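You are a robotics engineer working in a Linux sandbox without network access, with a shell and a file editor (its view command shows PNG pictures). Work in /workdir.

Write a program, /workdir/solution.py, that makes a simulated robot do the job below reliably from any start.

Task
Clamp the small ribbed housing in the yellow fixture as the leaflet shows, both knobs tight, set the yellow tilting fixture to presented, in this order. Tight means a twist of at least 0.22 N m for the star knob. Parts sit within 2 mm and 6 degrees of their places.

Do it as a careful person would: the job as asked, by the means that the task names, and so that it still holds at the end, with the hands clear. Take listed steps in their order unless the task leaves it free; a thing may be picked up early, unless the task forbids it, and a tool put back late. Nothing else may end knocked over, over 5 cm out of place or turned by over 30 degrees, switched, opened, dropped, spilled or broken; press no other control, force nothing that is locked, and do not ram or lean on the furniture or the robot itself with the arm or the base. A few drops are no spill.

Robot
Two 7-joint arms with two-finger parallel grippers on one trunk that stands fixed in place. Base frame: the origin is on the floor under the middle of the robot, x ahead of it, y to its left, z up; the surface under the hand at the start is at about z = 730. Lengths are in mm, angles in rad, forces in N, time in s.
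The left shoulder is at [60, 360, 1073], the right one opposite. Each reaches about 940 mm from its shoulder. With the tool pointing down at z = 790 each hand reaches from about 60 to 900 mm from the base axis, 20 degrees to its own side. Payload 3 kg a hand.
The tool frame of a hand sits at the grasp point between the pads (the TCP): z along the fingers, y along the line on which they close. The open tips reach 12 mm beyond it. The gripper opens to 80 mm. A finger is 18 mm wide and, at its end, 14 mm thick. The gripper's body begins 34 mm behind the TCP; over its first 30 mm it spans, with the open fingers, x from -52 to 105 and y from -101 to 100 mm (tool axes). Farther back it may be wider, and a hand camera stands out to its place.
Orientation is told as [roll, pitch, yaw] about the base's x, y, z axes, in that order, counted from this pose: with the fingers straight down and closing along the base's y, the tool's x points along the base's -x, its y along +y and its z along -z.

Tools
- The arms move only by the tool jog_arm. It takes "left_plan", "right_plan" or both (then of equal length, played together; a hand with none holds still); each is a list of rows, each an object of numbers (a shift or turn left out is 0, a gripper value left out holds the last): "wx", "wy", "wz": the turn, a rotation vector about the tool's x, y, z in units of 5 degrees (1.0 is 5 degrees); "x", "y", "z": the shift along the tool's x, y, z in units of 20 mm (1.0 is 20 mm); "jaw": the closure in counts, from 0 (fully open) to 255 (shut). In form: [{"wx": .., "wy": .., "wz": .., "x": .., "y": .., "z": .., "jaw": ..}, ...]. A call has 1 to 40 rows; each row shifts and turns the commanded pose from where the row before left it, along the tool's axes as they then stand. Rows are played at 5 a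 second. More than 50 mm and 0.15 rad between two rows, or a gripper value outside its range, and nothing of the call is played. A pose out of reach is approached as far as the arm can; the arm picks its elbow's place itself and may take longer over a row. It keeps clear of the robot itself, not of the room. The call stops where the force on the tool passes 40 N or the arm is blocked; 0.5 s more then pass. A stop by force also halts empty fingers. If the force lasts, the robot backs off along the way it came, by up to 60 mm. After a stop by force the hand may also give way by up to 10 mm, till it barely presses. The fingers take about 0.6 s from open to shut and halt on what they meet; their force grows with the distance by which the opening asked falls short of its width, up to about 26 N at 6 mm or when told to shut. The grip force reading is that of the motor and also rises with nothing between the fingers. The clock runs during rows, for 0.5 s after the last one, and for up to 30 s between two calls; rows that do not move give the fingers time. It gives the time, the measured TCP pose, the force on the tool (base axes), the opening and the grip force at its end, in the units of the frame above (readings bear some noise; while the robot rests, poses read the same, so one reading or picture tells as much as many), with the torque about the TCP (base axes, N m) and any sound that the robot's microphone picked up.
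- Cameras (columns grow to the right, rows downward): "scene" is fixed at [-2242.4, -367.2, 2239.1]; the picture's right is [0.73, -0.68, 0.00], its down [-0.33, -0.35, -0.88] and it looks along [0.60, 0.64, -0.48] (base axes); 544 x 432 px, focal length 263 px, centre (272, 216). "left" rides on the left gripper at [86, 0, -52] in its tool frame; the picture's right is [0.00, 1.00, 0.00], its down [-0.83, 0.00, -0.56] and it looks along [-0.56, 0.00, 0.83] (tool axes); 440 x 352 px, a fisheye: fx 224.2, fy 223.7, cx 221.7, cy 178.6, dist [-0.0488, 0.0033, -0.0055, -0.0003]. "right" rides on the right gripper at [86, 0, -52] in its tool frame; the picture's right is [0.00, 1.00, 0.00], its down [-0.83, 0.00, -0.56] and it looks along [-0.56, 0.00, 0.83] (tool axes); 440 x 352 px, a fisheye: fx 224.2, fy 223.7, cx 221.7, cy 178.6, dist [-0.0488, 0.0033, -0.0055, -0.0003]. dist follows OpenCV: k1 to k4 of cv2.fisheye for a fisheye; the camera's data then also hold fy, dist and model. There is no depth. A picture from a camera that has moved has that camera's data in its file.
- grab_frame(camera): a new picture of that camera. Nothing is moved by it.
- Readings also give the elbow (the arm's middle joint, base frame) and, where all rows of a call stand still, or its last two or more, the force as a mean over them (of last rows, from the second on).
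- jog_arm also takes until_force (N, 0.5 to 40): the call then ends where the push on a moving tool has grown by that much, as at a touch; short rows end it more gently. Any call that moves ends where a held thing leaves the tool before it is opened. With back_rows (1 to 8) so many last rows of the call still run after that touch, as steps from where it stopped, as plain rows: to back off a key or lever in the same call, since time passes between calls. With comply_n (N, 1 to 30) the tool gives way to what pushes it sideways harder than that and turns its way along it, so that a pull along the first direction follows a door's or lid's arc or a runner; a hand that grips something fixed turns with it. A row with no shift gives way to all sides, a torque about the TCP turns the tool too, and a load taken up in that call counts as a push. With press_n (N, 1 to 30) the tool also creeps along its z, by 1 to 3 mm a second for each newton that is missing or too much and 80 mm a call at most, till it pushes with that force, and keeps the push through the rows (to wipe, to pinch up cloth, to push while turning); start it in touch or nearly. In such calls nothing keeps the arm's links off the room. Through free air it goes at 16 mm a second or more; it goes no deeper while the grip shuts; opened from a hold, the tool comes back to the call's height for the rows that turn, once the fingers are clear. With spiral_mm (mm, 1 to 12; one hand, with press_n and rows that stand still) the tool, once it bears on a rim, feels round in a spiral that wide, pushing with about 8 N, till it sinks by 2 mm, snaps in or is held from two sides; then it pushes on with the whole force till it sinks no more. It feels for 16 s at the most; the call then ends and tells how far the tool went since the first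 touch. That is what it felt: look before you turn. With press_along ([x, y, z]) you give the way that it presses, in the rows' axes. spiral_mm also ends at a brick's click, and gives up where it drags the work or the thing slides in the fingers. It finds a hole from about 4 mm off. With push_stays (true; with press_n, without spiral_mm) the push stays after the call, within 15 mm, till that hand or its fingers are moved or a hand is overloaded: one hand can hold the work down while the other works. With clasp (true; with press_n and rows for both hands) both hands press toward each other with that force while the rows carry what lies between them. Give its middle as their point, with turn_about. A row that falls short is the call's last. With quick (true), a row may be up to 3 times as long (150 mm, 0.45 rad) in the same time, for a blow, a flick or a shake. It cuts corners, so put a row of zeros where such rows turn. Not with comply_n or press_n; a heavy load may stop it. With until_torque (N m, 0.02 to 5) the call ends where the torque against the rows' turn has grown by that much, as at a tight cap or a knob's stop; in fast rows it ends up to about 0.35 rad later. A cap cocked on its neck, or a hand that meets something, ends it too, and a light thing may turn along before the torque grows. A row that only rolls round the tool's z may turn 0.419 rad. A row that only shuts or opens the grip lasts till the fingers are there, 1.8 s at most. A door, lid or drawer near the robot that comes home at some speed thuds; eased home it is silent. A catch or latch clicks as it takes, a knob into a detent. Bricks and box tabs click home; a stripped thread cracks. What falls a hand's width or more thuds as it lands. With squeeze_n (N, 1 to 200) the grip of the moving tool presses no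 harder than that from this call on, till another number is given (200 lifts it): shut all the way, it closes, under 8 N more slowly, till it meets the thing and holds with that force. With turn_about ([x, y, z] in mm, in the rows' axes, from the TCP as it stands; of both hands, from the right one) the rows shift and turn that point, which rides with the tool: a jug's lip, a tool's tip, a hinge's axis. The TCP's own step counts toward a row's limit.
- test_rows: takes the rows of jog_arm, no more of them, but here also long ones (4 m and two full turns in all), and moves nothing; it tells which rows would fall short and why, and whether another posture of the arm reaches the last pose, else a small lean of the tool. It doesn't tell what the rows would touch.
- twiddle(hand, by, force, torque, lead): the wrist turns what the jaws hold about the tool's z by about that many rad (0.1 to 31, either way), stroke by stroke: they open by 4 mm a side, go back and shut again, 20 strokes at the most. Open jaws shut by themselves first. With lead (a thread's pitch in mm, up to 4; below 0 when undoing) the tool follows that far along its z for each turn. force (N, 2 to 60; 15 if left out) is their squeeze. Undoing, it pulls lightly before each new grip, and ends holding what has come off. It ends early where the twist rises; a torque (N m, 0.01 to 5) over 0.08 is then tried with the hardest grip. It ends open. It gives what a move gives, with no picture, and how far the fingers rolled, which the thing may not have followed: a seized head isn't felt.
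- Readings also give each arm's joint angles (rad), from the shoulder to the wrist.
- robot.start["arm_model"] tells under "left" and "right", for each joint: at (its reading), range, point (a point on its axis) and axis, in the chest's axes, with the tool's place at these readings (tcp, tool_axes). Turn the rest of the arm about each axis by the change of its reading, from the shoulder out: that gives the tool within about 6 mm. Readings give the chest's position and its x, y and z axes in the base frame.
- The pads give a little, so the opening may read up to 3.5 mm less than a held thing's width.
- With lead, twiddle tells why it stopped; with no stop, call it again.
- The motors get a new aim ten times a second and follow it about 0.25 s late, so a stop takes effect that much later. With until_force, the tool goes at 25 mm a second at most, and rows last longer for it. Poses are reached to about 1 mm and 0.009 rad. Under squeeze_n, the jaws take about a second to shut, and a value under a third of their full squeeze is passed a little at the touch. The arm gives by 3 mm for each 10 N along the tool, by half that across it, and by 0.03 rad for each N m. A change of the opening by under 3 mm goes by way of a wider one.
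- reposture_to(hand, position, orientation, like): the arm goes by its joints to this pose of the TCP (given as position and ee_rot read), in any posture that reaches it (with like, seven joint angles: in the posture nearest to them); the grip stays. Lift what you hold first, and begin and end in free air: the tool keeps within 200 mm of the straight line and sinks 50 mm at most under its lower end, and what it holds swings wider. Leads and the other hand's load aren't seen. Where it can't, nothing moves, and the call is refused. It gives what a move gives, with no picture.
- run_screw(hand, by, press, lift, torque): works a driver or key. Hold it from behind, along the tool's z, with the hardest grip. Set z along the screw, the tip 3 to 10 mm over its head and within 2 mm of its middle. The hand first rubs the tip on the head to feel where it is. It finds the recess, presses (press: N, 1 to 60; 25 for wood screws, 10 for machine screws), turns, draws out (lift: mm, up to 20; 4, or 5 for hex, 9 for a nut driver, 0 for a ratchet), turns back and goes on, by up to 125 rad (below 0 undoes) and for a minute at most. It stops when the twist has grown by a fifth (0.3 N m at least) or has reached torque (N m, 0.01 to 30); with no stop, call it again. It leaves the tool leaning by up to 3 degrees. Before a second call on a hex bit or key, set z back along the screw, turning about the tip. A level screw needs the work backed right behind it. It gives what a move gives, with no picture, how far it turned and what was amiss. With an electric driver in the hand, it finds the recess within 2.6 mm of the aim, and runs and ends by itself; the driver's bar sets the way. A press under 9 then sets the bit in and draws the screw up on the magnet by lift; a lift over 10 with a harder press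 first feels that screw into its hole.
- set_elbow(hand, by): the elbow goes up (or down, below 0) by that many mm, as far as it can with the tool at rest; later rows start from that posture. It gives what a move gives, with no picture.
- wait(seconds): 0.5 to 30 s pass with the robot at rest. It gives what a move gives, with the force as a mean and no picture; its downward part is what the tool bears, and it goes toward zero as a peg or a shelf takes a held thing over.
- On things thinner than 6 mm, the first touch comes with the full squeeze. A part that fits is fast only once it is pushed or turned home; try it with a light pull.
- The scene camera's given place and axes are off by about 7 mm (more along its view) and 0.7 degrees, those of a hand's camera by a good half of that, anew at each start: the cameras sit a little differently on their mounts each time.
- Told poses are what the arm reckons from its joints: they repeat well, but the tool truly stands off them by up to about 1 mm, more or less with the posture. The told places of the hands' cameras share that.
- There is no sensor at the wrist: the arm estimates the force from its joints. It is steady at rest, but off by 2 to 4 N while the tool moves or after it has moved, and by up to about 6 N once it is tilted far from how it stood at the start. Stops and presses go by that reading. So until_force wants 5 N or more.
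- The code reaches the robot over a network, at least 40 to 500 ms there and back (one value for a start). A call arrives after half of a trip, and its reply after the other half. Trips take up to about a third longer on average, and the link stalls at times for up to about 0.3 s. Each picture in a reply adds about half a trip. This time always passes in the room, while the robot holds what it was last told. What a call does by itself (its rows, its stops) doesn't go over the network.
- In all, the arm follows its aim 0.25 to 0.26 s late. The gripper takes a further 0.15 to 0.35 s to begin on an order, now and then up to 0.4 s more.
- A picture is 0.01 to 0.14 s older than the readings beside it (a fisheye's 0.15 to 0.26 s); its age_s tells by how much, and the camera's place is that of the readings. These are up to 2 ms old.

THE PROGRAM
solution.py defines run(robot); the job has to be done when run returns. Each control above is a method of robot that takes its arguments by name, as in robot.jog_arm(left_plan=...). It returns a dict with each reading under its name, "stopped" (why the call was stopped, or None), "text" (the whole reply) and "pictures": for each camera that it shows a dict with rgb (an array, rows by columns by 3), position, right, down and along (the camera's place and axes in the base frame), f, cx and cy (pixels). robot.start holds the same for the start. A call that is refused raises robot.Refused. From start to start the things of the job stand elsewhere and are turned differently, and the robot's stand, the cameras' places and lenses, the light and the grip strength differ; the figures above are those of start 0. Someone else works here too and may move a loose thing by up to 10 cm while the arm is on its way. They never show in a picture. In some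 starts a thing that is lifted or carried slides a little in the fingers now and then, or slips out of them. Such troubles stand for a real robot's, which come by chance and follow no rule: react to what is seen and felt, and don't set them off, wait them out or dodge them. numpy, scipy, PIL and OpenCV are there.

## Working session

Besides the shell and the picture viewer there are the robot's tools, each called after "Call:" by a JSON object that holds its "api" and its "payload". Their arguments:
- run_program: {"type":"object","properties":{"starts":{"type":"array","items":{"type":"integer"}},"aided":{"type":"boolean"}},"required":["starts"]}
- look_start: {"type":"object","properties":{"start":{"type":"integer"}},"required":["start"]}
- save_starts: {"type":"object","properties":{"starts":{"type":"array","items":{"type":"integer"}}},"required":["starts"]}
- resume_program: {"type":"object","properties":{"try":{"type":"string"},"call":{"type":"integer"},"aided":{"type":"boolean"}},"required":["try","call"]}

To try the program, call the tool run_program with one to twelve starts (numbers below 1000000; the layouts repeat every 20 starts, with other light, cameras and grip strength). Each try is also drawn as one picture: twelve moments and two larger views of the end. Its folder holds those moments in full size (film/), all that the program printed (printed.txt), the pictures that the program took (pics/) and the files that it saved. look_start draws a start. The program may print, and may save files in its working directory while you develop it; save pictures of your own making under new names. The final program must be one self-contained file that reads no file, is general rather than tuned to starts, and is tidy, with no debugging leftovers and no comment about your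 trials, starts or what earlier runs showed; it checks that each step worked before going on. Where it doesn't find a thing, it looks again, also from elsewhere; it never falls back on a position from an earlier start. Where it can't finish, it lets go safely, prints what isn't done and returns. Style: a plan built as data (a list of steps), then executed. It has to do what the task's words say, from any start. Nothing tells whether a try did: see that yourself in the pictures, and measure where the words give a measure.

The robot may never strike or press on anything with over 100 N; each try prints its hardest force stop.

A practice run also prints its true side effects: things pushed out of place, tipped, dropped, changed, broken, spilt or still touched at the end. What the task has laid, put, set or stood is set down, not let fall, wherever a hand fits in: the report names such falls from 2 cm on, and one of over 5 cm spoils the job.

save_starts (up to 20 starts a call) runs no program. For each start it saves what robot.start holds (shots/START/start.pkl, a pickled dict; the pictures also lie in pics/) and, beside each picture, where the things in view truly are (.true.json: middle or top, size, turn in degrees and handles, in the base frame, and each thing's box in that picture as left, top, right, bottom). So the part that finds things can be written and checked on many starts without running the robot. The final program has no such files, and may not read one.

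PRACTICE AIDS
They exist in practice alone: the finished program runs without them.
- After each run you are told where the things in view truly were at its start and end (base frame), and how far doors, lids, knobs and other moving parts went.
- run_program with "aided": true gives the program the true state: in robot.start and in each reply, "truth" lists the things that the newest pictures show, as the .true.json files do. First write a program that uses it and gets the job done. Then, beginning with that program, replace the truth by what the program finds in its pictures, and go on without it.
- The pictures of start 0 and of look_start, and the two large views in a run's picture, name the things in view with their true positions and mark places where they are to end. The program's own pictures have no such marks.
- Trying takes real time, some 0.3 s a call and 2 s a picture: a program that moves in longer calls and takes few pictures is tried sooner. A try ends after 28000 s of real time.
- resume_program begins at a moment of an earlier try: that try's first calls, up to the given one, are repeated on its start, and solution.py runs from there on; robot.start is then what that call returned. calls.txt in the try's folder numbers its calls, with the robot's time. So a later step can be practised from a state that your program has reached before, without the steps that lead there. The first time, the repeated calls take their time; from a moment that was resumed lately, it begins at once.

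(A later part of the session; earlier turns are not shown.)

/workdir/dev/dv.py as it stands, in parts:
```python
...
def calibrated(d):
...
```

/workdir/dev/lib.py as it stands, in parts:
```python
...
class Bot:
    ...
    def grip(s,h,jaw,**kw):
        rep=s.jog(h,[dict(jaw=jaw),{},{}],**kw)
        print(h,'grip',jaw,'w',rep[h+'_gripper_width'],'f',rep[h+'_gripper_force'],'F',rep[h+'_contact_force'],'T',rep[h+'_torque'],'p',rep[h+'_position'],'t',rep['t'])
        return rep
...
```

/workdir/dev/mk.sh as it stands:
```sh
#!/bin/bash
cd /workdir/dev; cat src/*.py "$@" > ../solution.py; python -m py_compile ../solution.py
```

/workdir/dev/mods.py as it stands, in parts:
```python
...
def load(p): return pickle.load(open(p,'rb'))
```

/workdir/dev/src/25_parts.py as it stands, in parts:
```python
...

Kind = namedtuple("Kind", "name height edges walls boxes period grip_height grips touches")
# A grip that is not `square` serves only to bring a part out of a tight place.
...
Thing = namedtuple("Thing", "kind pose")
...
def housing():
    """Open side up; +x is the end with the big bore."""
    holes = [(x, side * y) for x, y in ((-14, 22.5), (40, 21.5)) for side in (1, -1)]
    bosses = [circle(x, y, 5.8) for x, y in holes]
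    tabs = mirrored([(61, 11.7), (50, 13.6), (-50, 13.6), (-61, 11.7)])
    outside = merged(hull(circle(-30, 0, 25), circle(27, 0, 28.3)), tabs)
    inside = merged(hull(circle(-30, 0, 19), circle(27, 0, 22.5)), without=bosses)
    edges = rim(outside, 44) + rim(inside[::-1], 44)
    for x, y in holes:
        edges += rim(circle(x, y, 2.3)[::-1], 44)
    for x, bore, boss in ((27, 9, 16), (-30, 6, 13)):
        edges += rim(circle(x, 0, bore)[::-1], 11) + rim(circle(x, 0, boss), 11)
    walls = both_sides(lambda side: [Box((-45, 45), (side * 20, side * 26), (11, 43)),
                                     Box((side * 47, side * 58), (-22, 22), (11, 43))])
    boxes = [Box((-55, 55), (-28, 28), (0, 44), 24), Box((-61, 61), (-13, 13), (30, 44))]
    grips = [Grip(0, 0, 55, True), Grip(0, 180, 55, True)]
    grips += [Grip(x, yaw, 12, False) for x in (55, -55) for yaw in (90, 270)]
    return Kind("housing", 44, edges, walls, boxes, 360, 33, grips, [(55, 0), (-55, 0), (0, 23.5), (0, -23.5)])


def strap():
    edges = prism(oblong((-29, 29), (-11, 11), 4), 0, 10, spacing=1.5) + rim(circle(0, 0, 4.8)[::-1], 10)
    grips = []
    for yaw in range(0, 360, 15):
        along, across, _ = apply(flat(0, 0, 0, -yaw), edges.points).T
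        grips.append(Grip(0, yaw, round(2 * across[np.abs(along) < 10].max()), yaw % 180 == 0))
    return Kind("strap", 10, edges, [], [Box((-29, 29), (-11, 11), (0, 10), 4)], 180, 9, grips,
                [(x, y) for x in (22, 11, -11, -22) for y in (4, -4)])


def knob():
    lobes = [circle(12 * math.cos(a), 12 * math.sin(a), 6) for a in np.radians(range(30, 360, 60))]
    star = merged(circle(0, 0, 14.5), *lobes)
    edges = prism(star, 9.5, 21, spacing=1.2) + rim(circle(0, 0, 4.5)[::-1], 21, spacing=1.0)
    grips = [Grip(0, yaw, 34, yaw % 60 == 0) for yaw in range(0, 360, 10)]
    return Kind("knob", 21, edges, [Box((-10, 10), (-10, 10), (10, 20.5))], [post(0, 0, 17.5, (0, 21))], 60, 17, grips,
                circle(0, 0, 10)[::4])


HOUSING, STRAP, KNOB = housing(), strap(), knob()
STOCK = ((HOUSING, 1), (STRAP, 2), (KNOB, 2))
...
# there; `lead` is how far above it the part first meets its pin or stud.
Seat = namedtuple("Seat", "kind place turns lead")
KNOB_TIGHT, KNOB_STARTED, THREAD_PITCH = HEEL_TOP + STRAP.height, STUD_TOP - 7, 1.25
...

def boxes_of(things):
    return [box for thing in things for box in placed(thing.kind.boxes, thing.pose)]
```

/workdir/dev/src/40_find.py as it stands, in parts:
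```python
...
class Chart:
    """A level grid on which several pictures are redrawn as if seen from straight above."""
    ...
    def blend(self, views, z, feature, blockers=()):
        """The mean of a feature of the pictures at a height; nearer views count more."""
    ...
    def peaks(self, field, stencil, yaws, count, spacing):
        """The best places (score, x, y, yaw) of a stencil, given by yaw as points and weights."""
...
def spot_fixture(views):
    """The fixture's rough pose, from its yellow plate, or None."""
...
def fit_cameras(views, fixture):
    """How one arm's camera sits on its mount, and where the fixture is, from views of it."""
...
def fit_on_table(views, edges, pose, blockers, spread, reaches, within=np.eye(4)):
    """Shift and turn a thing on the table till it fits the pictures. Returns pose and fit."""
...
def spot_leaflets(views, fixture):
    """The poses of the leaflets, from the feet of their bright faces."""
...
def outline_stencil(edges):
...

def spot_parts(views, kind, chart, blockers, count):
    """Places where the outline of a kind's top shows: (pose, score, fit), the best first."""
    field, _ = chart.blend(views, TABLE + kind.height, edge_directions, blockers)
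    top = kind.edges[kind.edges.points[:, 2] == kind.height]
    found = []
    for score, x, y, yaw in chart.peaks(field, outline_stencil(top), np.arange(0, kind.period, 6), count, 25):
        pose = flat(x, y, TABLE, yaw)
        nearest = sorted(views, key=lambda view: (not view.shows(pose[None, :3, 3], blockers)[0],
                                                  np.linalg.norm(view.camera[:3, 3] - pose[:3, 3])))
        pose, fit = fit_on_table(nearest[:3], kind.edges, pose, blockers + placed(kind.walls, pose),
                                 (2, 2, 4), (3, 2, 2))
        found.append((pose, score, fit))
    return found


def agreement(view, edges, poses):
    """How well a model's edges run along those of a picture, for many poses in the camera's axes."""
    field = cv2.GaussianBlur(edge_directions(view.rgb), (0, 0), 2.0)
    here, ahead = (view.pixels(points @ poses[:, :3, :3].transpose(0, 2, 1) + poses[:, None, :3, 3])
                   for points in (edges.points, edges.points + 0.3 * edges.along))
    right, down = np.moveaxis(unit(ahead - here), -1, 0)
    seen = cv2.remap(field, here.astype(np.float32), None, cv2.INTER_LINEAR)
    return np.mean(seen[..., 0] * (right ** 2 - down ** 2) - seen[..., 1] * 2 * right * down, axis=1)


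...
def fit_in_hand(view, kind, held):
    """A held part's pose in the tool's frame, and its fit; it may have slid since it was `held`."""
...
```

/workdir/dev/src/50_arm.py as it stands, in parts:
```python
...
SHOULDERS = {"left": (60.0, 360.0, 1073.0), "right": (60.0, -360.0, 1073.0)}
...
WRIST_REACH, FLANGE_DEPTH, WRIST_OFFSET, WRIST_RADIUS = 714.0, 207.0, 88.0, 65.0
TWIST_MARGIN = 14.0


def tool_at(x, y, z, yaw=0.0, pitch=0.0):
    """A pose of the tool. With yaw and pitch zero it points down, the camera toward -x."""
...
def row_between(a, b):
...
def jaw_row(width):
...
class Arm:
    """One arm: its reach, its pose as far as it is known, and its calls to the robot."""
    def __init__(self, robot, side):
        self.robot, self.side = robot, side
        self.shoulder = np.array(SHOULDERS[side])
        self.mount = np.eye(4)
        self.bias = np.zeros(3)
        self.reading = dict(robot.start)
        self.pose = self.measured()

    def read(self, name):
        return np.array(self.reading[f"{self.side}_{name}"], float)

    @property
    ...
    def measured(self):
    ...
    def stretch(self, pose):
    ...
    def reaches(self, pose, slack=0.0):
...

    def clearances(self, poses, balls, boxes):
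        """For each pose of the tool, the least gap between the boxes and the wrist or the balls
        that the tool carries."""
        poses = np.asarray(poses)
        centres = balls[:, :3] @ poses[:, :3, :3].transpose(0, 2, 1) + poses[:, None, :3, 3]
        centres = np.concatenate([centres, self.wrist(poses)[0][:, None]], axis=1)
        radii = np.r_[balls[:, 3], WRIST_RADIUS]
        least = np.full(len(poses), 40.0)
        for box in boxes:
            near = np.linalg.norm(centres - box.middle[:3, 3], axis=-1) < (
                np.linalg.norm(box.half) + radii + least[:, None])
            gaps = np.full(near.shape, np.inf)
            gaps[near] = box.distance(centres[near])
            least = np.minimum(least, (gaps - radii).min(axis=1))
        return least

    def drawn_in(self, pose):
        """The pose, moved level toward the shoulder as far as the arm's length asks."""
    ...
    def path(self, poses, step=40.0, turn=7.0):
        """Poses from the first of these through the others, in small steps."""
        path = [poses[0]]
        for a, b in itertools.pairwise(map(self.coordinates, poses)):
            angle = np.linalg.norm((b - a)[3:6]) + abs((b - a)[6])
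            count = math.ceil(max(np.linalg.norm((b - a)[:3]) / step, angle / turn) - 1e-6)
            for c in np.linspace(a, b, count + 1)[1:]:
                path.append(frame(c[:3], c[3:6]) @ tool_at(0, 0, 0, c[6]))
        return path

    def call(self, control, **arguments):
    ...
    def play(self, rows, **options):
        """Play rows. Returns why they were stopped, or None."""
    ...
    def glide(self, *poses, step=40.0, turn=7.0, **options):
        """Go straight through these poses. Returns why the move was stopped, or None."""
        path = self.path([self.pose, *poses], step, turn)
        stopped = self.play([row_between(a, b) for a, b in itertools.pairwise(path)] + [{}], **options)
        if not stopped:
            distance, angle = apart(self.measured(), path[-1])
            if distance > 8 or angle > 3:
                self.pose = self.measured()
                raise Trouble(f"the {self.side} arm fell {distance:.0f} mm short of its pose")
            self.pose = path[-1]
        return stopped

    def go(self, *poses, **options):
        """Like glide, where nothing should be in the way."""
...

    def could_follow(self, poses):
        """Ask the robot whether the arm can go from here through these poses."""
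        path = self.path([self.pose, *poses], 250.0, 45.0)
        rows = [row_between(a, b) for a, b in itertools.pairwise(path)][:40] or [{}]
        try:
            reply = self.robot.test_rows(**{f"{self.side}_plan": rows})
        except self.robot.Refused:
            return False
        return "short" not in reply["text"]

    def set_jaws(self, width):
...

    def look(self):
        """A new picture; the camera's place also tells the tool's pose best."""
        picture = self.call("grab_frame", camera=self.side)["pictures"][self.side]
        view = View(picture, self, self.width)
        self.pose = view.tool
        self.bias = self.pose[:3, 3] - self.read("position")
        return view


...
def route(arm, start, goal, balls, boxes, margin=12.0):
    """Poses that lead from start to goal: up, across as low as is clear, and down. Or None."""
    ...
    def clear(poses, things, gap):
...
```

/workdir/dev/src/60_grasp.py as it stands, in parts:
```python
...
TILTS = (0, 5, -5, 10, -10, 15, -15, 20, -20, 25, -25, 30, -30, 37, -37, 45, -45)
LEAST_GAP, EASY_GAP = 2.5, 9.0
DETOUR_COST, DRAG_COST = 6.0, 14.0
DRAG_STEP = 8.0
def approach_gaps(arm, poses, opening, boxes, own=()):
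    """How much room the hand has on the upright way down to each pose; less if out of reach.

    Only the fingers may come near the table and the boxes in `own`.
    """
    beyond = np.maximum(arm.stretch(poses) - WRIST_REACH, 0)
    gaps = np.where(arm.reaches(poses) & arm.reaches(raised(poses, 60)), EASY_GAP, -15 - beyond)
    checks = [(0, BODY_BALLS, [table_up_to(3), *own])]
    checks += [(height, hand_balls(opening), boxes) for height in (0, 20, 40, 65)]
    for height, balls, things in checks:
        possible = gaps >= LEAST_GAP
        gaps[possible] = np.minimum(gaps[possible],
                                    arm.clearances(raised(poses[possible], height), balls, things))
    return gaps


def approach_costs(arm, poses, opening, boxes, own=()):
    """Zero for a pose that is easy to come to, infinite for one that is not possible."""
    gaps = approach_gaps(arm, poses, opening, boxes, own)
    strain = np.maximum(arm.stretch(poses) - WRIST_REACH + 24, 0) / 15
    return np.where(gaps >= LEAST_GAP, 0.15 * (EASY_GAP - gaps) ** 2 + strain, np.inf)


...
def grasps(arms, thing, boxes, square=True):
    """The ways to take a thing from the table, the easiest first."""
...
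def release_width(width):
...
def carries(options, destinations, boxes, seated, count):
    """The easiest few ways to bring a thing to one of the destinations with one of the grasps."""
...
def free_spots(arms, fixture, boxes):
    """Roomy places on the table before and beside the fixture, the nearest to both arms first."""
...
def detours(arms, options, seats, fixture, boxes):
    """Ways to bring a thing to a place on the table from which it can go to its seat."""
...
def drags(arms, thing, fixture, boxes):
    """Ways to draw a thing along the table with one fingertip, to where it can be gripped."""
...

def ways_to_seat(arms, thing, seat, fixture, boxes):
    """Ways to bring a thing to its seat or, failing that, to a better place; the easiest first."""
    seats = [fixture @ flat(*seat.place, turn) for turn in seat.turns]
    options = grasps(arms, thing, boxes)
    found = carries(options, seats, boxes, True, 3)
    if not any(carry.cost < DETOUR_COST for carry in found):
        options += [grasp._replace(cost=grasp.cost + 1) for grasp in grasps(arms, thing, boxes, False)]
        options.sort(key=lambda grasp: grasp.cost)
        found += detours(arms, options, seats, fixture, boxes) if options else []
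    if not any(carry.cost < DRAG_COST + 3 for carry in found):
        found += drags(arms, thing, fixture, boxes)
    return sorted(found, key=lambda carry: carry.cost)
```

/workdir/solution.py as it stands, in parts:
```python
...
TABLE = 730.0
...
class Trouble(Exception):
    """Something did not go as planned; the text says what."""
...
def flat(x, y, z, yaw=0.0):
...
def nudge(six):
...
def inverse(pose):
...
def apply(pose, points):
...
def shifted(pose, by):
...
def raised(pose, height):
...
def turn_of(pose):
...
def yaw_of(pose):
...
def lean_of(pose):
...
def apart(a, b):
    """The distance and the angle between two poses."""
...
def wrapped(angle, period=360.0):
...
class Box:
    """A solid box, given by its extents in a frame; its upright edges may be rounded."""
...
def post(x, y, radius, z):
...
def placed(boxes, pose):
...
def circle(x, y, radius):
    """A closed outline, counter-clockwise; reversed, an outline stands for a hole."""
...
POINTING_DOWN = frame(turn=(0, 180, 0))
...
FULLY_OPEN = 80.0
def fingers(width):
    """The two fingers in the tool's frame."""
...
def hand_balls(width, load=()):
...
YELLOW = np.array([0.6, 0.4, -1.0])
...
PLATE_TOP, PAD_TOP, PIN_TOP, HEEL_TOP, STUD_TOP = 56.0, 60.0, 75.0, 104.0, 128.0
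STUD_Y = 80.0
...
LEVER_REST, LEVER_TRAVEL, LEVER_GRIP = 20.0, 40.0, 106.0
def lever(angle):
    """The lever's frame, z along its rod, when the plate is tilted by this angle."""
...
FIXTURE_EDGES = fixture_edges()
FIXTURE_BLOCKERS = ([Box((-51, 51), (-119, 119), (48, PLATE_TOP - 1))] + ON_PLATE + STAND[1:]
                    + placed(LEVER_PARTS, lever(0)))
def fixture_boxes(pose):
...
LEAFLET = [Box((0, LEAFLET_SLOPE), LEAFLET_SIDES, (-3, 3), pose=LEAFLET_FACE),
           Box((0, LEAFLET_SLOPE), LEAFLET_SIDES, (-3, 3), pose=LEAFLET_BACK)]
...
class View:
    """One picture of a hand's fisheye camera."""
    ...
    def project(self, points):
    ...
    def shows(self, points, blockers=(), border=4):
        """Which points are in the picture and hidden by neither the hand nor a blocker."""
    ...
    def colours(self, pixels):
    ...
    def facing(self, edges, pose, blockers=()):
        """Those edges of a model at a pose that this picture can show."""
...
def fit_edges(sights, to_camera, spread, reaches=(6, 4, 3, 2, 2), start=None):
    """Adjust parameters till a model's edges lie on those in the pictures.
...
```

```bash
cd /workdir/dev; python - <<'E'
p='src/25_parts.py'; s=open(p).read()
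s=s.replace('''Kind = namedtuple("Kind", "name height edges walls boxes period grip_height grips touches")''','''# `walls` hide some of the edges, `boxes` enclose the part, and `touches` are points on its top.
Kind = namedtuple("Kind", "name height period edges walls boxes grip_height grips touches look")
# The least score of a kind's outline; the ranges of its brightness and yellowness against the table.
Look = namedtuple("Look", "score shade yellow")''')
s=s.replace('''    return Kind("housing", 44, edges, walls, boxes, 360, 33, grips, [(55, 0), (-55, 0), (0, 23.5), (0, -23.5)])''','''    touches = [(55, 0), (-55, 0), (0, 23.5), (0, -23.5)]
    return Kind("housing", 44, 360, edges, walls, boxes, 33, grips, touches,
                Look(0.48, (0.5, 9), (-9, 0.35)))''')
i=s.index('    return Kind("strap"'); j=s.index('def knob():')
s=s[:i]+'''    touches = list(itertools.product((22, 11, -11, -22), (4, -4)))
    return Kind("strap", 10, 180, edges, [], [Box((-29, 29), (-11, 11), (0, 10), 4)], 9, grips, touches,
                Look(0.55, (0.5, 9), (0.2, 9)))


'''+s[j:]
i=s.index('    return Kind("knob"'); j=s.index('HOUSING, STRAP, KNOB =')
s=s[:i]+'''    walls, boxes = [Box((-10, 10), (-10, 10), (10, 20.5))], [post(0, 0, 17.5, (0, 21))]
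    return Kind("knob", 21, 60, edges, walls, boxes, 17, grips, circle(0, 0, 10)[::4],
                Look(0.47, (0, 0.85), (-9, 0.3)))


'''+s[j:]
i=s.index('Seat = namedtuple'); j=s.index('def boxes_of')
s=s[:i]+'''Seat = namedtuple("Seat", "name kind place turns lead")
KNOB_TIGHT, KNOB_STARTED, THREAD_PITCH = HEEL_TOP + STRAP.height, STUD_TOP - 7, 1.25
ON_PINS = Seat("the housing", HOUSING, (0, 0, PAD_TOP), (-90,), PIN_TOP - PAD_TOP)
LEFT_STRAP, RIGHT_STRAP = (
    Seat(f"the {side} strap", STRAP, (0, y, HEEL_TOP), (-90, 90), STUD_TOP - HEEL_TOP)
    for side, y in (("left", STUD_Y), ("right", -STUD_Y)))
LEFT_KNOB, RIGHT_KNOB = (
    Seat(f"the {side} knob", KNOB, (0, y, KNOB_STARTED), range(0, 360, 15), STUD_TOP - KNOB_STARTED)
    for side, y in (("left", STUD_Y), ("right", -STUD_Y)))


'''+s[j:]
open(p,'w').write(s)

p='src/40_find.py'; s=open(p).read()
i=s.index('def spot_parts'); j=s.index('def agreement')
s=s[:i]+'''def has_its_colour(views, kind, pose):
    """Whether the top of what lies at a pose has a kind's colour, as against the table round it."""
    top, table = (np.mean([np.median(view.colours(view.project(apply(pose, points))[None])[0], axis=0)
                           for view in views], axis=0)
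                  for points in ([(*touch, kind.height) for touch in kind.touches],
                                 [(*point, 0) for point in circle(0, 0, 45)]))
    shade = (top / table).mean()
    yellow = (top / table) @ YELLOW / shade
    return all(low < value < high for value, (low, high) in zip((shade, yellow), kind.look[1:]))


def spot_parts(views, kind, chart, blockers):
    """The parts of a kind that lie on the table in these pictures, the clearest first."""
    field, _ = chart.blend(views, TABLE + kind.height, edge_directions, blockers)
    stencil = outline_stencil(kind.edges[kind.edges.points[:, 2] == kind.height])
    found = []
    for score, x, y, yaw in chart.peaks(field, stencil, np.arange(0, kind.period, 6), 5, 30):
        pose = flat(x, y, TABLE, yaw)
        showing = [view for view in views if view.shows(raised(pose, kind.height)[None, :3, 3], blockers)[0]]
        nearest = sorted(showing, key=lambda view: apart(view.camera, pose)[0])[:3]
        if score > kind.look.score and nearest and has_its_colour(nearest, kind, pose):
            close = apart(nearest[0].camera, pose)[0] < 240
            pose, _ = fit_on_table(nearest, kind.edges, pose, blockers + placed(kind.walls, pose),
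                                   (2, 2, 4), (6, 4, 3, 2, 2) if close else (3, 2, 2))
            found.append(Thing(kind, pose))
    return found


def fit_near(view, edges, pose, blockers, spread, reaches=(6, 4, 3, 2, 2)):
    """Move a model a little, in its own axes, till it fits a picture. Returns pose and fit."""
    camera = inverse(view.camera)
    fit = fit_edges([(view, view.facing(edges, pose, blockers))],
                    lambda values, _: camera @ pose @ nudge(values), spread, reaches)
    return pose @ nudge(fit.values), fit


'''+s[j:]
open(p,'w').write(s)

p='src/50_arm.py'; s=open(p).read()
s=s.replace('''        self.reading = dict(robot.start)
''','''        self.reading = dict(robot.start)
        self.shunned = []
''')
s=s.replace('''    def clearances(self, poses''','''    def shuns(self, poses):
        """Which poses are close to one that the arm has failed to come to."""
        close = np.zeros(len(poses), bool)
        for failed in self.shunned:
            close |= np.linalg.norm((poses - failed)[:, :3] * [50, 50, 50, 1], axis=(1, 2)) < 20
        return close

    def clearances(self, poses''')
s=s.replace('''                self.pose = self.measured()
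                return stopped
''','''                self.pose = self.measured()
                if "left the tool" in stopped:
                    raise Trouble(f"something slipped from the {self.side} hand")
                return stopped
''')
s=s.replace('''        path = self.path([self.pose, *poses], step, turn)
        stopped =''','''        path = self.path([self.pose, *poses], step, turn)
        if len(path) < 2:
            return None
        stopped =''')
s=s.replace("/ turn) - 1e-6)","/ turn) - 1e-3)")
s=s.replace('''    def could_follow(self''','''    def feel(self, goal, step=5.0):
        """Go gently toward a pose till something bears against the tool. Returns the distance left."""
        for _ in range(4):
            before = self.pose
            if not self.glide(goal, step=step, until_force=TOUCH) or apart(before, self.pose)[0] < 2:
                break
        return apart(self.pose, goal)[0]

    def could_follow(self''')
s=s.replace("TWIST_MARGIN = 14.0\n","TWIST_MARGIN = 14.0\nTOUCH = 8.0\n")
open(p,'w').write(s)

p='src/60_grasp.py'; s=open(p).read()
s=s.replace('''    gaps = np.where(arm.reaches(poses) & arm.reaches(raised(poses, 60)), EASY_GAP, -15 - beyond)
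''','''    possible = arm.reaches(poses) & arm.reaches(raised(poses, HOVER)) & ~arm.shuns(poses)
    gaps = np.where(possible, EASY_GAP, -15 - beyond)
''').replace("for height in (0, 20, 40, 65)]","for height in np.linspace(0, HOVER, 4)]").replace("LEAST_GAP, EASY_GAP = 2.5, 9.0\n","LEAST_GAP, EASY_GAP, HOVER = 2.5, 9.0, 60.0\n")
s=s.replace('''    return np.where(gaps >= LEAST_GAP, 0.15 * (EASY_GAP - gaps) ** 2 + strain, np.inf)''','''    crossing = np.maximum(-poses[:, 1, 3] / arm.shoulder[1], 0)
    return np.where(gaps >= LEAST_GAP, 0.15 * (EASY_GAP - gaps) ** 2 + strain + crossing, np.inf)''')
i=s.index('def ways_to_seat')
s=s[:i]+'''def easiest_carry(arms, bench, seat):
    """The easiest way to bring a part to a seat or, failing that, to a better place. Or None."""
    seats = [bench.fixture @ flat(*seat.place, turn) for turn in seat.turns]

    def straight(thing, boxes):
        return carries(grasps(arms, thing, boxes), seats, boxes, True, 1)

    def by_detour(thing, boxes):
        rough = [grasp._replace(cost=grasp.cost + 1) for grasp in grasps(arms, thing, boxes, False)]
        options = sorted(grasps(arms, thing, boxes) + rough, key=lambda grasp: grasp.cost)
        return detours(arms, options, seats, bench.fixture, boxes) if options else []

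    def by_drag(thing, boxes):
        return drags(arms, thing, bench.fixture, boxes)

    found = []
    for ways, worth in ((straight, 0), (by_detour, DETOUR_COST), (by_drag, DRAG_COST + 3)):
        for thing in bench.loose:
            if thing.kind is seat.kind and not any(carry.cost < worth for carry in found):
                found += ways(thing, bench.boxes(without=thing))
    return min(found, key=lambda carry: carry.cost, default=None)


'''
open(p,'w').write(s)
E
cat > src/70_bench.py <<'E'
# ---------------------------------------------------------------- what stands where

def distance_between(a, b):
    return np.linalg.norm(a[:2, 3] - b[:2, 3])


class Bench:
    """What is known of the table: the fixture, the leaflets, and the parts, loose or seated."""

    def __init__(self):
        self.fixture = None
        self.leaflets, self.loose, self.seated = [], [], {}

    def standing(self):
        leaflets = [box for pose in self.leaflets for box in placed(LEAFLET, pose)]
        return fixture_boxes(self.fixture) + leaflets + boxes_of(self.seated.values())

    def boxes(self, without=None):
        return self.standing() + boxes_of(thing for thing in self.loose if thing is not without)

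    def forget(self, gone):
        self.loose = [thing for thing in self.loose if thing is not gone]

    def due(self, kind):
        """How many parts of a kind should be lying on the table."""
        stock = next(count for other, count in STOCK if other is kind)
        return stock - sum(thing.kind is kind for thing in self.seated.values())

    def lacks(self, kind):
        return sum(thing.kind is kind for thing in self.loose) < self.due(kind)

    def notice(self, views, around, reach):
        """Bring the loose parts up to date with what some pictures show round a place."""
        chart = Chart(*((middle - reach, middle + reach) for middle in around[:2, 3]), 2.0)
        loose = []
        for kind in (kind for kind, _ in STOCK if self.due(kind)):
            seen = spot_parts(views, kind, chart, self.standing())

            def remoteness(thing):
                return min((distance_between(thing.pose, other.pose) for other in seen), default=np.inf)

            unseen = [thing for thing in self.loose if thing.kind is kind and remoteness(thing) > 20]
            loose += (seen + sorted(unseen, key=remoteness, reverse=True))[:self.due(kind)]
        self.loose = loose

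    def lying_at(self, kind, pose):
        """The loose part that lies about at a pose, turned as near to it as its symmetry allows."""
        for thing in self.loose:
            turn = wrapped(yaw_of(thing.pose) - yaw_of(pose), kind.period)
            if thing.kind is kind and distance_between(thing.pose, pose) < 12 and abs(turn) < 15:
                return thing, flat(*thing.pose[:3, 3], yaw_of(pose) + turn)
        return None, None

    def fixture_in(self, view, hidden_by=()):
        """The fixture's pose as one picture shows it; this cancels the arm's own small errors."""
        blockers = placed(FIXTURE_BLOCKERS, self.fixture) + boxes_of([*self.seated.values(), *hidden_by])
        pose, fit = fit_near(view, FIXTURE_EDGES, self.fixture, blockers, (1, 1, 0.7, 0.15, 0.15, 0.2), (4, 3, 2, 2))
        return pose if fit.support > 0.4 else self.fixture


E
cat > src/80_job.py <<'E'
# ---------------------------------------------------------------- the job

PARKING = {"left": tool_at(420, 440, 1100), "right": tool_at(420, -440, 1100)}
KNOB_OPENING, KNOB_GRIP = 52.0, KNOB_TIGHT + 21.0
TURNS_TO_CONTACT = (KNOB_STARTED - KNOB_TIGHT) / THREAD_PITCH


class Job:
    """The steps of the job. Each raises Trouble if it fails, and can then be tried again."""

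    def __init__(self, robot):
        self.robot = robot
        self.arms = [Arm(robot, side) for side in SHOULDERS]
        self.bench = Bench()
        self.load = None
        self.calibrated = set()
        self.rounds = 0
        self.wound = {}

    # ------------------------------------------------------------ moving about

    def move(self, arm, goal, width=None, then=()):
        """Go round all that is known to a pose, setting the jaws on the way."""
        balls = [hand_balls(round(arm.width)), hand_balls(round(arm.width if width is None else width))]
        if self.load and self.load.arm is arm:
            balls += [box.balls(11) for box in placed(self.load.thing.kind.boxes, self.load.held)]
        way = route(arm, arm.pose, goal, np.vstack(balls), self.bench.boxes())
        if way is None or not arm.could_follow([*way, *then]):
            arm.shunned += then[:1]
            raise Trouble(f"the {arm.side} arm finds no way to its goal")
        first, halfway, last, _ = way
        arm.go(first)
        if width is not None and abs(arm.width - width) > 2:
            arm.set_jaws(width)
        arm.go(halfway, last)
        arm.go(goal)

    def park(self, but=None):
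        for arm in self.arms:
            if arm is not but and apart(arm.pose, PARKING[arm.side])[0] > 20:
                self.move(arm, PARKING[arm.side])

    def hover(self, arm, pose, width=None, height=HOVER):
        self.park(but=arm)
        self.move(arm, raised(pose, height), width, [pose])

    def descend(self, arm, pose):
        if arm.feel(pose) > 3:
            arm.shunned.append(pose)
            raise Trouble(f"the {arm.side} hand met something on its way down")

    def let_go(self, arm):
        arm.set_jaws(release_width(arm.width))
        self.load = None
        arm.go(raised(arm.pose, HOVER), step=15)

    def recover(self):
        """After a trouble: set down what is held, and let go of what is fixed."""
        if self.load and self.load.arm.width > 3:
            self.lay_aside()
        self.load = None
        for arm in self.arms:
            if arm.width > 3 and arm.read("gripper_force") > 8:
                arm.set_jaws(release_width(arm.width))
            arm.look()

    # ------------------------------------------------------------ looking about

    def looks_from(self, arm, poses):
        """Pictures from those of some poses that the arm can come to."""
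        self.park(but=arm)
        views = []
        for pose in poses:
            try:
                self.move(arm, arm.drawn_in(pose), FULLY_OPEN)
            except Trouble:
                continue
            views.append(arm.look())
        return views

    def overviews(self, arm):
        """Poses high over the arm's half of the table; they differ from round to round."""
        side = np.sign(arm.shoulder[1])
        x, z, pitch = ((0, 320, 25), (-130, 270, 20), (10, 250, 10))[self.rounds % 3]
        return [self.bench.fixture @ tool_at(x, side * y, z, 0, pitch) for y in (290, 50)]

    def find_fixture(self):
        views = [View(self.robot.start["pictures"][arm.side], arm, arm.width) for arm in self.arms]
        for arm, y in itertools.product(self.arms, (400, 150)):
            if spot_fixture(views) is None:
                arm.go(tool_at(560, np.sign(arm.shoulder[1]) * y, 1150, 0, 10))
                views.append(arm.look())
        self.bench.fixture = spot_fixture(views)
        if self.bench.fixture is None:
            raise Trouble("the fixture is not to be seen")
        self.bench.leaflets = spot_leaflets(views, self.bench.fixture)

    def survey(self):
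        """Look over the table with both hands, and learn how their cameras sit on their mounts."""
        bench, views = self.bench, []
        for arm in sorted(self.arms, key=lambda arm: apart(arm.pose, PARKING[arm.side])[0], reverse=True):
            own = self.looks_from(arm, self.overviews(arm))
            if arm not in self.calibrated:
                side = np.sign(arm.shoulder[1])
                close = ((-10, 165, 0), (0, 215, side * 55), (0, 215, -side * 90))
                own += self.looks_from(arm, [bench.fixture @ tool_at(x, 0, z, yaw) for x, z, yaw in close])
                mount, fixture, support = fit_cameras(own, bench.fixture)
                if support < 0.55 or len(own) < 4:
                    self.rounds += 1
                    raise Trouble(f"the {arm.side} camera's pictures do not fit the fixture")
                arm.mount, bench.fixture = mount, fixture
                self.calibrated.add(arm)
            views += own
        self.rounds += 1
        bench.leaflets = spot_leaflets(views, bench.fixture) or bench.leaflets
        bench.loose = []
        bench.notice(views, bench.fixture, 520)

    def look_for(self, arm, kind, place):
        """Look for a part that is not where it was: from higher up, then all over the table."""
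        for view in self.looks_from(arm, [tool_at(*place[:2, 3], TABLE + 210, 0, 20)]):
            self.bench.notice([view], place, 200)
        if self.bench.lacks(kind):
            self.survey()

    # ------------------------------------------------------------ handling parts

    def install(self, seat):
        """Bring a part to its seat, by way of a better place on the table if need be."""
        for _ in range(8):
            if seat.name in self.bench.seated:
                return
            if self.bench.lacks(seat.kind):
                self.survey()
            carry = easiest_carry(self.arms, self.bench, seat)
            if carry is None:
                self.bench.loose = []
                for arm in self.arms:
                    arm.shunned.clear()
                raise Trouble(f"no {seat.kind.name} is in sight and within reach")
            pose = self.approach(carry)
            if pose is None:
                continue
            if len(carry.trail):
                self.drag(carry, pose)
                continue
            self.take(carry.grasp, pose)
            if carry.seated:
                self.insert(seat, carry.destination)
            else:
                self.lay_down(carry.destination)
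        raise Trouble(f"{seat.name} has not come to its seat")

    def approach(self, carry):
        """Hover over a part and look. Returns the tool's pose for it, or None if the plan is stale."""
        bench, grasp = self.bench, carry.grasp
        arm, kind, planned = grasp.arm, grasp.thing.kind, grasp.thing.pose
        self.hover(arm, planned @ inverse(grasp.held), grasp.opening)
        bench.forget(grasp.thing)
        bench.notice([arm.look()], planned, 150)
        thing, lies = bench.lying_at(kind, planned)
        if thing is None:
            if bench.lacks(kind):
                self.look_for(arm, kind, planned)
            return None
        pose = lies @ inverse(grasp.held)
        if len(carry.trail):
            return carry.trail[0] if apart(pose, carry.trail[0])[0] < 2 else None
        room = approach_gaps(arm, pose[None], grasp.opening, bench.boxes(without=thing))[0]
        return pose if room >= LEAST_GAP else None

    def drag(self, carry, pose):
        arm, kind = carry.grasp.arm, carry.grasp.thing.kind
        self.descend(arm, raised(pose, 5))
        thing, _ = self.bench.lying_at(kind, carry.grasp.thing.pose)
        self.bench.forget(thing)
        if arm.feel(raised(pose, -5), step=3) < 1:
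            arm.go(raised(pose, HOVER))
            return self.look_for(arm, kind, pose)
        depth = arm.pose[2, 3] - pose[2, 3] - 1.5
        arm.glide(*raised(carry.trail, depth), until_force=2.5 * TOUCH)
        arm.go(raised(arm.pose, HOVER), step=15)
        self.bench.notice([arm.look()], arm.pose, 150)

    def take(self, grasp, pose):
        """Grip a part from the hover, and lift it."""
        arm, kind, lies = grasp.arm, grasp.thing.kind, pose @ grasp.held
        self.bench.forget(self.bench.lying_at(kind, lies)[0])
        arm.go(raised(pose, HOVER - 8))
        self.descend(arm, pose)
        width = arm.set_jaws(0)
        if not (abs(width - grasp.grip.width) < 5 if grasp.grip.square else width > 6):
            raise Trouble(f"the {arm.side} hand closed to {width:.0f} mm on the {kind.name}")
        self.load = grasp
        arm.go(raised(pose, HOVER), step=15)

    def measure_load(self):
        """See how the part sits in the fingers. Returns the picture."""
        arm, kind = self.load.arm, self.load.thing.kind
        view = arm.look()
        if arm.width < 3:
            raise Trouble(f"the {kind.name} slipped from the {arm.side} hand")
        held, fit = fit_in_hand(view, kind, self.load.held)
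        if fit.support < 0.3:
            raise Trouble(f"the {kind.name} sits oddly in the {arm.side} hand")
        self.load = self.load._replace(held=held)
        return view

    def lay_down(self, place):
        arm, kind = self.load.arm, self.load.thing.kind
        pose = place @ inverse(self.load.held)
        self.hover(arm, pose)
        if arm.feel(raised(pose, -8)) > 28:
            arm.shunned.append(pose)
            raise Trouble(f"the place for the {kind.name} is not free")
        self.let_go(arm)
        self.bench.notice([arm.look()], place, 150)

    def lay_aside(self):
        boxes = self.bench.boxes()
        places = [flat(*spot, yaw) for spot in free_spots(self.arms, self.bench.fixture, boxes)[:8]
                  for yaw in range(0, 360, 30)]
        ways = carries([self.load], places, boxes, False, 1) if places else []
        if not ways:
            raise Trouble(f"there is no room to set the {self.load.thing.kind.name} down")
        self.lay_down(ways[0].destination)

    def aim(self, seat, place):
        """Bring the held part just over its seat, by sight. Returns its seated pose as seen."""
        arm, in_fixture = self.load.arm, inverse(self.bench.fixture) @ place
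        for _ in range(3):
            view = self.measure_load()
            carried = arm.pose @ self.load.held
            place = self.bench.fixture_in(view, [Thing(seat.kind, carried)]) @ in_fixture
            if seat.kind is KNOB:
                place = place @ flat(0, 0, 0, yaw_of(inverse(place) @ carried))
            distance, angle = apart(carried, raised(place, seat.lead + 6))
            arm.go(raised(place, seat.lead + 6) @ inverse(self.load.held), step=10)
            if distance < 1.5 and angle < 1.5:
                break
        return place

    def insert(self, seat, place):
        """Carry the held part to its seat, slide it home, let go, and look whether it sits."""
        arm = self.load.arm
        self.measure_load()
        self.hover(arm, place @ inverse(self.load.held), height=seat.lead + 16)
        for _ in range(3):
            seen = self.aim(seat, place)
            if arm.feel(raised(seen, -5) @ inverse(self.load.held), step=3) < 5 + 3:
                break
            arm.go(raised(seen, seat.lead + 10) @ inverse(self.load.held), step=10)
        else:
            raise Trouble(f"{seat.name} does not slide home")
        self.let_go(arm)
        self.check_seat(arm, seat, flat(*place[:3, 3], yaw_of(seen)))

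    def check_seat(self, arm, seat, place):
        view = arm.look()
        expected = self.bench.fixture_in(view, [Thing(seat.kind, place)]) @ inverse(self.bench.fixture) @ place
        blockers = placed(FIXTURE_BLOCKERS, self.bench.fixture) + placed(seat.kind.walls, expected)
        pose, fit = fit_near(view, seat.kind.edges, expected, blockers, (1.5, 1.5, 1.5, 2, 2, 4))
        if fit.support < 0.25:
            raise Trouble(f"{seat.name} is not seen on its seat")
        self.bench.seated[seat.name] = Thing(seat.kind, place)

    # ------------------------------------------------------------ turning the knobs

    def free_yaws(self, seat):
        """The arm that can turn a knob in the longest strokes, and its range of yaw there."""
        x, y, _ = apply(self.bench.fixture, seat.place)
        yaws = np.arange(-240, 241, 5)
        poses = np.array([tool_at(x, y, TABLE + KNOB_GRIP, yaw) for yaw in yaws])
        knob = self.bench.seated[seat.name]
        boxes = fixture_boxes(self.bench.fixture) + [box for pose in self.bench.leaflets for box in placed(LEAFLET, pose)]
        ranges = []
        for arm in self.arms:
            free = approach_gaps(arm, poses, KNOB_OPENING, boxes) >= 6
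            for is_free, group in itertools.groupby(zip(free, yaws), key=lambda pair: pair[0]):
                run = [yaw for _, yaw in group]
                if is_free:
                    middle = poses[np.searchsorted(yaws, np.median(run))]
                    ranges.append((min(run[-1] - run[0], 210) - arm.stretch(middle) / 10, arm, run[0], run[-1]))
        if not ranges:
            raise Trouble(f"no hand has room to turn {seat.name}")
        _, arm, low, high = max(ranges, key=lambda entry: entry[0])
        spare = max(high - low - 210, 0) / 2
        return arm, low + spare, high - spare

    def straddle(self, seat):
        """Bring open fingers round a knob. Returns the arm, the knob's pose and the range of yaw."""
        arm, low, high = self.free_yaws(seat)
        knob = self.bench.seated[seat.name].pose
        pose = tool_at(*knob[:2, 3], TABLE + KNOB_GRIP, high)
        if apart(arm.pose, pose)[0] > 5:
            self.hover(arm, pose, KNOB_OPENING, 30)
            fixture = self.bench.fixture_in(arm.look())
            self.descend(arm, shifted(pose, apply(fixture, seat.place) - apply(self.bench.fixture, seat.place)))
        return arm, low, high

    def stroke(self, arm, seat, low, high, most, torque, rate):
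        """Grip a knob and turn it clockwise, by so many degrees at most or up to a torque.

        Returns whether that torque was met; the fingers stay shut.
        """
        knob = self.bench.seated[seat.name].pose
        start = high - (high - yaw_of(knob)) % 30
        now = (low + high) / 2 + wrapped(yaw_of(arm.pose @ POINTING_DOWN) - (low + high) / 2)
        arm.roll(now - start, 20, jaws=KNOB_OPENING)
        if abs(arm.set_jaws(0) - 32) > 5:
            raise Trouble(f"the {arm.side} hand does not find {seat.name}")
        before = arm.pose
        stopped = arm.roll(min(start - low, most), rate, until_torque=torque)
        turned = wrapped(yaw_of(inverse(before) @ arm.pose) - 90) + 90
        self.wound[seat.name] = self.wound.get(seat.name, 0) + turned
        self.bench.seated[seat.name] = Thing(KNOB, raised(knob, -THREAD_PITCH * turned / 360) @ flat(0, 0, 0, -turned))
        return stopped is not None

    def run_down(self, seat):
        """Screw a knob down till it nearly bears on its strap."""
        arm, low, high = self.straddle(seat)
        while (left := 360 * (TURNS_TO_CONTACT - 0.3) - self.wound.get(seat.name, 0)) > 10:
            if self.stroke(arm, seat, low, high, left, 0.3, 20):
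                break
        self.let_go(arm)

    def tighten(self, seat):
        arm, low, high = self.straddle(seat)
        for _ in range(12):
            self.stroke(arm, seat, low, high, 180, 0.35, 4)
            twist = arm.twist()
            arm.set_jaws(KNOB_OPENING)
            if abs(twist - arm.twist()) > 0.3:
                return self.let_go(arm)
        raise Trouble(f"{seat.name} does not come tight")

    # ------------------------------------------------------------ tilting

    def present(self):
        """Pull the lever toward the robot, up to its stop."""
        fixture = self.bench.fixture

        def on_lever(angle, reach=LEVER_GRIP):
            return fixture @ lever(angle) @ tool_at(0, 0, reach, 0, -10)

        arc = [on_lever(angle) for angle in np.linspace(0, LEVER_TRAVEL, 17)]
        arm = min(self.arms, key=lambda arm: arm.stretch(arc[0]))
        self.park(but=arm)
        self.move(arm, on_lever(0, 190), 50, arc)
        self.descend(arm, arc[0])
        if abs(arm.set_jaws(0) - 22) > 4:
            raise Trouble(f"the {arm.side} hand does not find the lever")
        arm.go(*arc[1:])
        arm.glide(on_lever(LEVER_TRAVEL + 2), step=2, until_force=TOUCH)
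        arm.set_jaws(50)
        arm.go(on_lever(LEVER_TRAVEL, 190), step=15)
        arm.look()
        arm.go(raised(arm.pose, 80))


E
cat > src/90_plan.py <<'E'
# ---------------------------------------------------------------- the plan

Step = namedtuple("Step", "text action arguments", defaults=[()])
TRIES = 6

PLAN = [
    Step("find the fixture", Job.find_fixture),
    Step("look over the table", Job.survey),
    Step("set the housing on its pins", Job.install, [ON_PINS]),
    Step("lay the left strap", Job.install, [LEFT_STRAP]),
    Step("lay the right strap", Job.install, [RIGHT_STRAP]),
    Step("put on the left knob", Job.install, [LEFT_KNOB]),
    Step("run the left knob down", Job.run_down, [LEFT_KNOB]),
    Step("put on the right knob", Job.install, [RIGHT_KNOB]),
    Step("run the right knob down", Job.run_down, [RIGHT_KNOB]),
    Step("tighten the right knob", Job.tighten, [RIGHT_KNOB]),
    Step("tighten the left knob", Job.tighten, [LEFT_KNOB]),
    Step("try the right knob again", Job.tighten, [RIGHT_KNOB]),
    Step("tilt the fixture to presented", Job.present),
    Step("take the hands away", Job.park),
]


def succeeds(action, *arguments):
    try:
        action(*arguments)
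    except Trouble as trouble:
        print(f"  trouble: {trouble}")
        return False
    return True


def run(robot):
    job = Job(robot)
    for number, step in enumerate(PLAN):
        for _ in range(TRIES):
            if succeeds(step.action, job, *step.arguments):
                break
            any(succeeds(job.recover) for _ in range(3))
        else:
            succeeds(job.park)
            print("Not done:", "; ".join(step.text for step in PLAN[number:]))
            return
    print("Done: the housing is clamped and the fixture is presented.")
E
python - <<'E'
p='/workdir/dev/src/50_arm.py'; s=open(p).read()
s=s.replace('''    def look(self):''','''    def roll(self, angle, rate, jaws=None, **options):
        """Roll about the tool's z, advancing as a right-hand thread would; first set the jaws."""
        count = math.ceil(abs(angle) / rate - 1e-6)
        step = flat(0, 0, THREAD_PITCH * angle / 360 / max(count, 1), angle / max(count, 1))
        rows = [row_between(np.eye(4), step)] * count
        stopped = self.play(([] if jaws is None else [jaw_row(jaws), {}]) + rows + [{}], **options)
        if not stopped:
            self.pose = self.pose @ np.linalg.matrix_power(step, count)
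        return stopped

    def twist(self):
        """The torque about the upright, as the mean of several readings."""
        readings = []
        for _ in range(6):
            self.call("wait", seconds=0.5)
            readings.append(self.read("torque")[2])
        return np.mean(readings)

    def look(self):''')
open(p,'w').write(s)
E
cat > hooks.py <<'E'


import pickle, time, builtins
_n = [0]; TAG = ['v', None]; _log = open('log.txt', 'w'); _T = [0, 0]
np.set_printoptions(precision=2, suppress=True, linewidth=200)
def log(*a): _log.write(f'[{_T[1]} {_T[0]:.0f}s] ' + ' '.join(map(str, a)) + '\n'); _log.flush()
def print(*a): builtins.print(*a); log('PRINT', *a)
def _p(T): return f'{np.round(T[:3,3]).astype(int).tolist()}y{yaw_of(T):.0f}'
def _tp(T): return f'{np.round(T[:3,3]).astype(int).tolist()}y{yaw_of(T@POINTING_DOWN):.0f}t{180-lean_of(T):.0f}'
_call = Arm.call
def _c(self, control, **a):
    r = _call(self, control, **a); _T[0] = r.get('t', _T[0]); _T[1] += 1
    if r.get('stopped'): log('  stop', self.side, r['stopped'][:60], np.round(self.read('position')).tolist(), 'F', self.read('contact_force'), 'T', self.read('torque'), 'w', self.width)
    for line in r['text'].splitlines():
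        if 'sound' in line.lower() or 'heard' in line.lower(): log('  SOUND', line[:150])
    return r
Arm.call = _c
_look = Arm.look
def _save(self):
    view = _look(self); rep = self.reading
    pic = dict(rep['pictures'][self.side], side=self.side, width=self.width, truth=rep.get('truth'), tag=TAG[0], note=TAG[1], mount=self.mount, t=rep['t'], fixture=JOB[0].bench.fixture, held=JOB[0].load and JOB[0].load.held, kind=JOB[0].load and JOB[0].load.thing.kind.name, seated={k: t.pose for k, t in JOB[0].bench.seated.items()}, leaflets=JOB[0].bench.leaflets)
    pickle.dump(pic, open(f'p{_n[0]:03d}.pkl', 'wb')); view.name = _n[0]; _n[0] += 1
    log('  pic', view.name, TAG[0], self.side, _tp(self.pose))
    return view
Arm.look = _save
JOB = []
_init = Job.__init__
def _i(self, robot): _init(self, robot); JOB.append(self)
Job.__init__ = _i
def _wrap(owner, name, after=None, before=None, tag=True):
    f = owner[name] if isinstance(owner, dict) else getattr(owner, name)
    def g(*a, **k):
        old = TAG[0]
        if tag: TAG[0] = name
        if before: log(name, before(*a, **k))
        t0 = time.process_time()
        try: r = f(*a, **k)
        finally: TAG[0] = old
        if after: log('  ' + name, after(r, *a, **k), f'({time.process_time()-t0:.1f})' if time.process_time() - t0 > 1 else '')
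        return r
    if isinstance(owner, dict): owner[name] = g
    else:
        setattr(owner, name, g)
        for i, s in enumerate(PLAN):
            if s.action is f: PLAN[i] = s._replace(action=g)
G = globals()
def _carry(c, *a):
    if c is None: return 'None'
    g = c.grasp
    return f"{g.thing.kind.name} {_p(g.thing.pose)} {g.arm.side} {_tp(g.thing.pose@inverse(g.held))} {tuple(g.grip)} open {g.opening} -> {'seat' if c.seated else 'drag' if len(c.trail) else 'stage'} {_p(c.destination)} cost {c.cost:.1f}"
_wrap(G, 'easiest_carry', _carry, tag=False)
_wrap(G, 'fit_in_hand', lambda r, *a: f'{r[1].values} sup {r[1].support:.2f} n {r[1].count}', tag=False)
_wrap(G, 'fit_near', lambda r, v, e, *a, **k: f"{'fixture' if e is FIXTURE_EDGES else 'part'} {r[1].values} sup {r[1].support:.2f} n {r[1].count}", tag=False)
_wrap(G, 'fit_cameras', lambda r, *a: f'{r[0][:3,3]} {turn_of(r[0])} F {r[1][:3,3]} {yaw_of(r[1]):.2f} sup {r[2]:.2f}', tag=False)
_wrap(G, 'spot_leaflets', lambda r, *a: [_p(l) for l in r], tag=False)
_wrap(Bench, 'notice', lambda r, b, *a: ' '.join(t.kind.name[0] + _p(t.pose) for t in b.loose), tag=False)
_wrap(Arm, 'feel', lambda r, *a, **k: f'left {r:.1f}', tag=False)
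_wrap(Arm, 'twist', lambda r, *a: f'{r:.3f}', tag=False)
_wrap(Arm, 'set_jaws', lambda r, a, w: f'{w:.0f} -> {r}', tag=False) if False else None
_wrap(Job, 'free_yaws', lambda r, *a: (r[0].side, *r[1:]), tag=False)
_wrap(Job, 'stroke', lambda r, j, arm, seat, *a: f'{r} wound {j.wound[seat.name]:.0f} w {arm.width} Tz {arm.read("torque")[2]} F {arm.read("contact_force")}', tag=False)
for _name in ('install', 'run_down', 'tighten'): _wrap(Job, _name, before=lambda j, s, *a: s.name)
for _name in ('survey', 'look_for', 'approach', 'drag', 'take', 'lay_down', 'aim', 'insert', 'check_seat', 'present', 'recover'):
    if hasattr(Job, _name): _wrap(Job, _name, before=lambda *a, **k: '')
E
./mk.sh hooks.py && wc -l ../solution.py
```

```text
1683 ../solution.py
```

Call:
{"api": "run_program", "payload": {"starts": [17], "aided": true}}

```text
start 17: the program ran to its end; ended at 2143 s after 1476 calls; force stops 0; side effects: none; picture: runs/023_start17/film.png
truly, at the start (base frame, mm): small ribbed housing middle [391.0, 287.0, 752.0], turned -63.0 degrees; clamp strap middle [610.0, 400.0, 735.0], turned 144.0 degrees; clamp strap middle [692.0, 235.0, 735.0], turned -81.0 degrees; star knob middle [579.0, -136.0, 740.0], turned 149.0 degrees; star knob middle [717.0, 12.0, 740.0], turned 114.0 degrees; yellow tilting fixture middle [581.0, 68.0, 795.0], turned to -0.0 degrees (shut 0.0, open 40.0); wide bore plug middle [623.0, -353.0, 738.0], turned -90.0 degrees; oil seal middle [538.0, -353.0, 736.0], turned -90.0 degrees
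truly, at the end (base frame, mm): small ribbed housing middle [578.0, 81.0, 812.0], turned -90.0 degrees; clamp strap middle [578.0, 162.0, 840.0], turned 89.0 degrees; clamp strap middle [578.0, 3.0, 839.0], turned 90.0 degrees; star knob middle [578.0, 162.0, 855.0], turned 57.0 degrees; star knob middle [578.0, 2.0, 854.0], turned 28.0 degrees; yellow tilting fixture middle [581.0, 68.0, 795.0], turned to -0.0 degrees (shut 0.0, open 40.0); oil seal middle [538.0, -353.0, 736.0], turned -90.0 degrees; wide bore plug middle [623.0, -353.0, 738.0], turned -90.0 degrees
truly, parts that move: yellow tilting fixture turns from 0 (shut) to 40 (open) degrees: -0 at the start, -0 to 0.1 on the way, -0 at the end
  trouble: the left knob does not slide home
  trouble: the right knob does not come tight
  trouble: the right knob does not come tight
  trouble: the right knob does not come tight
  trouble: the right knob does not come tight
  trouble: the right knob does not come tight
  trouble: the right knob does not come tight
Not done: tighten the right knob; tighten the left knob; try the right knob again; tilt the fixture to presented; take the hands away
```

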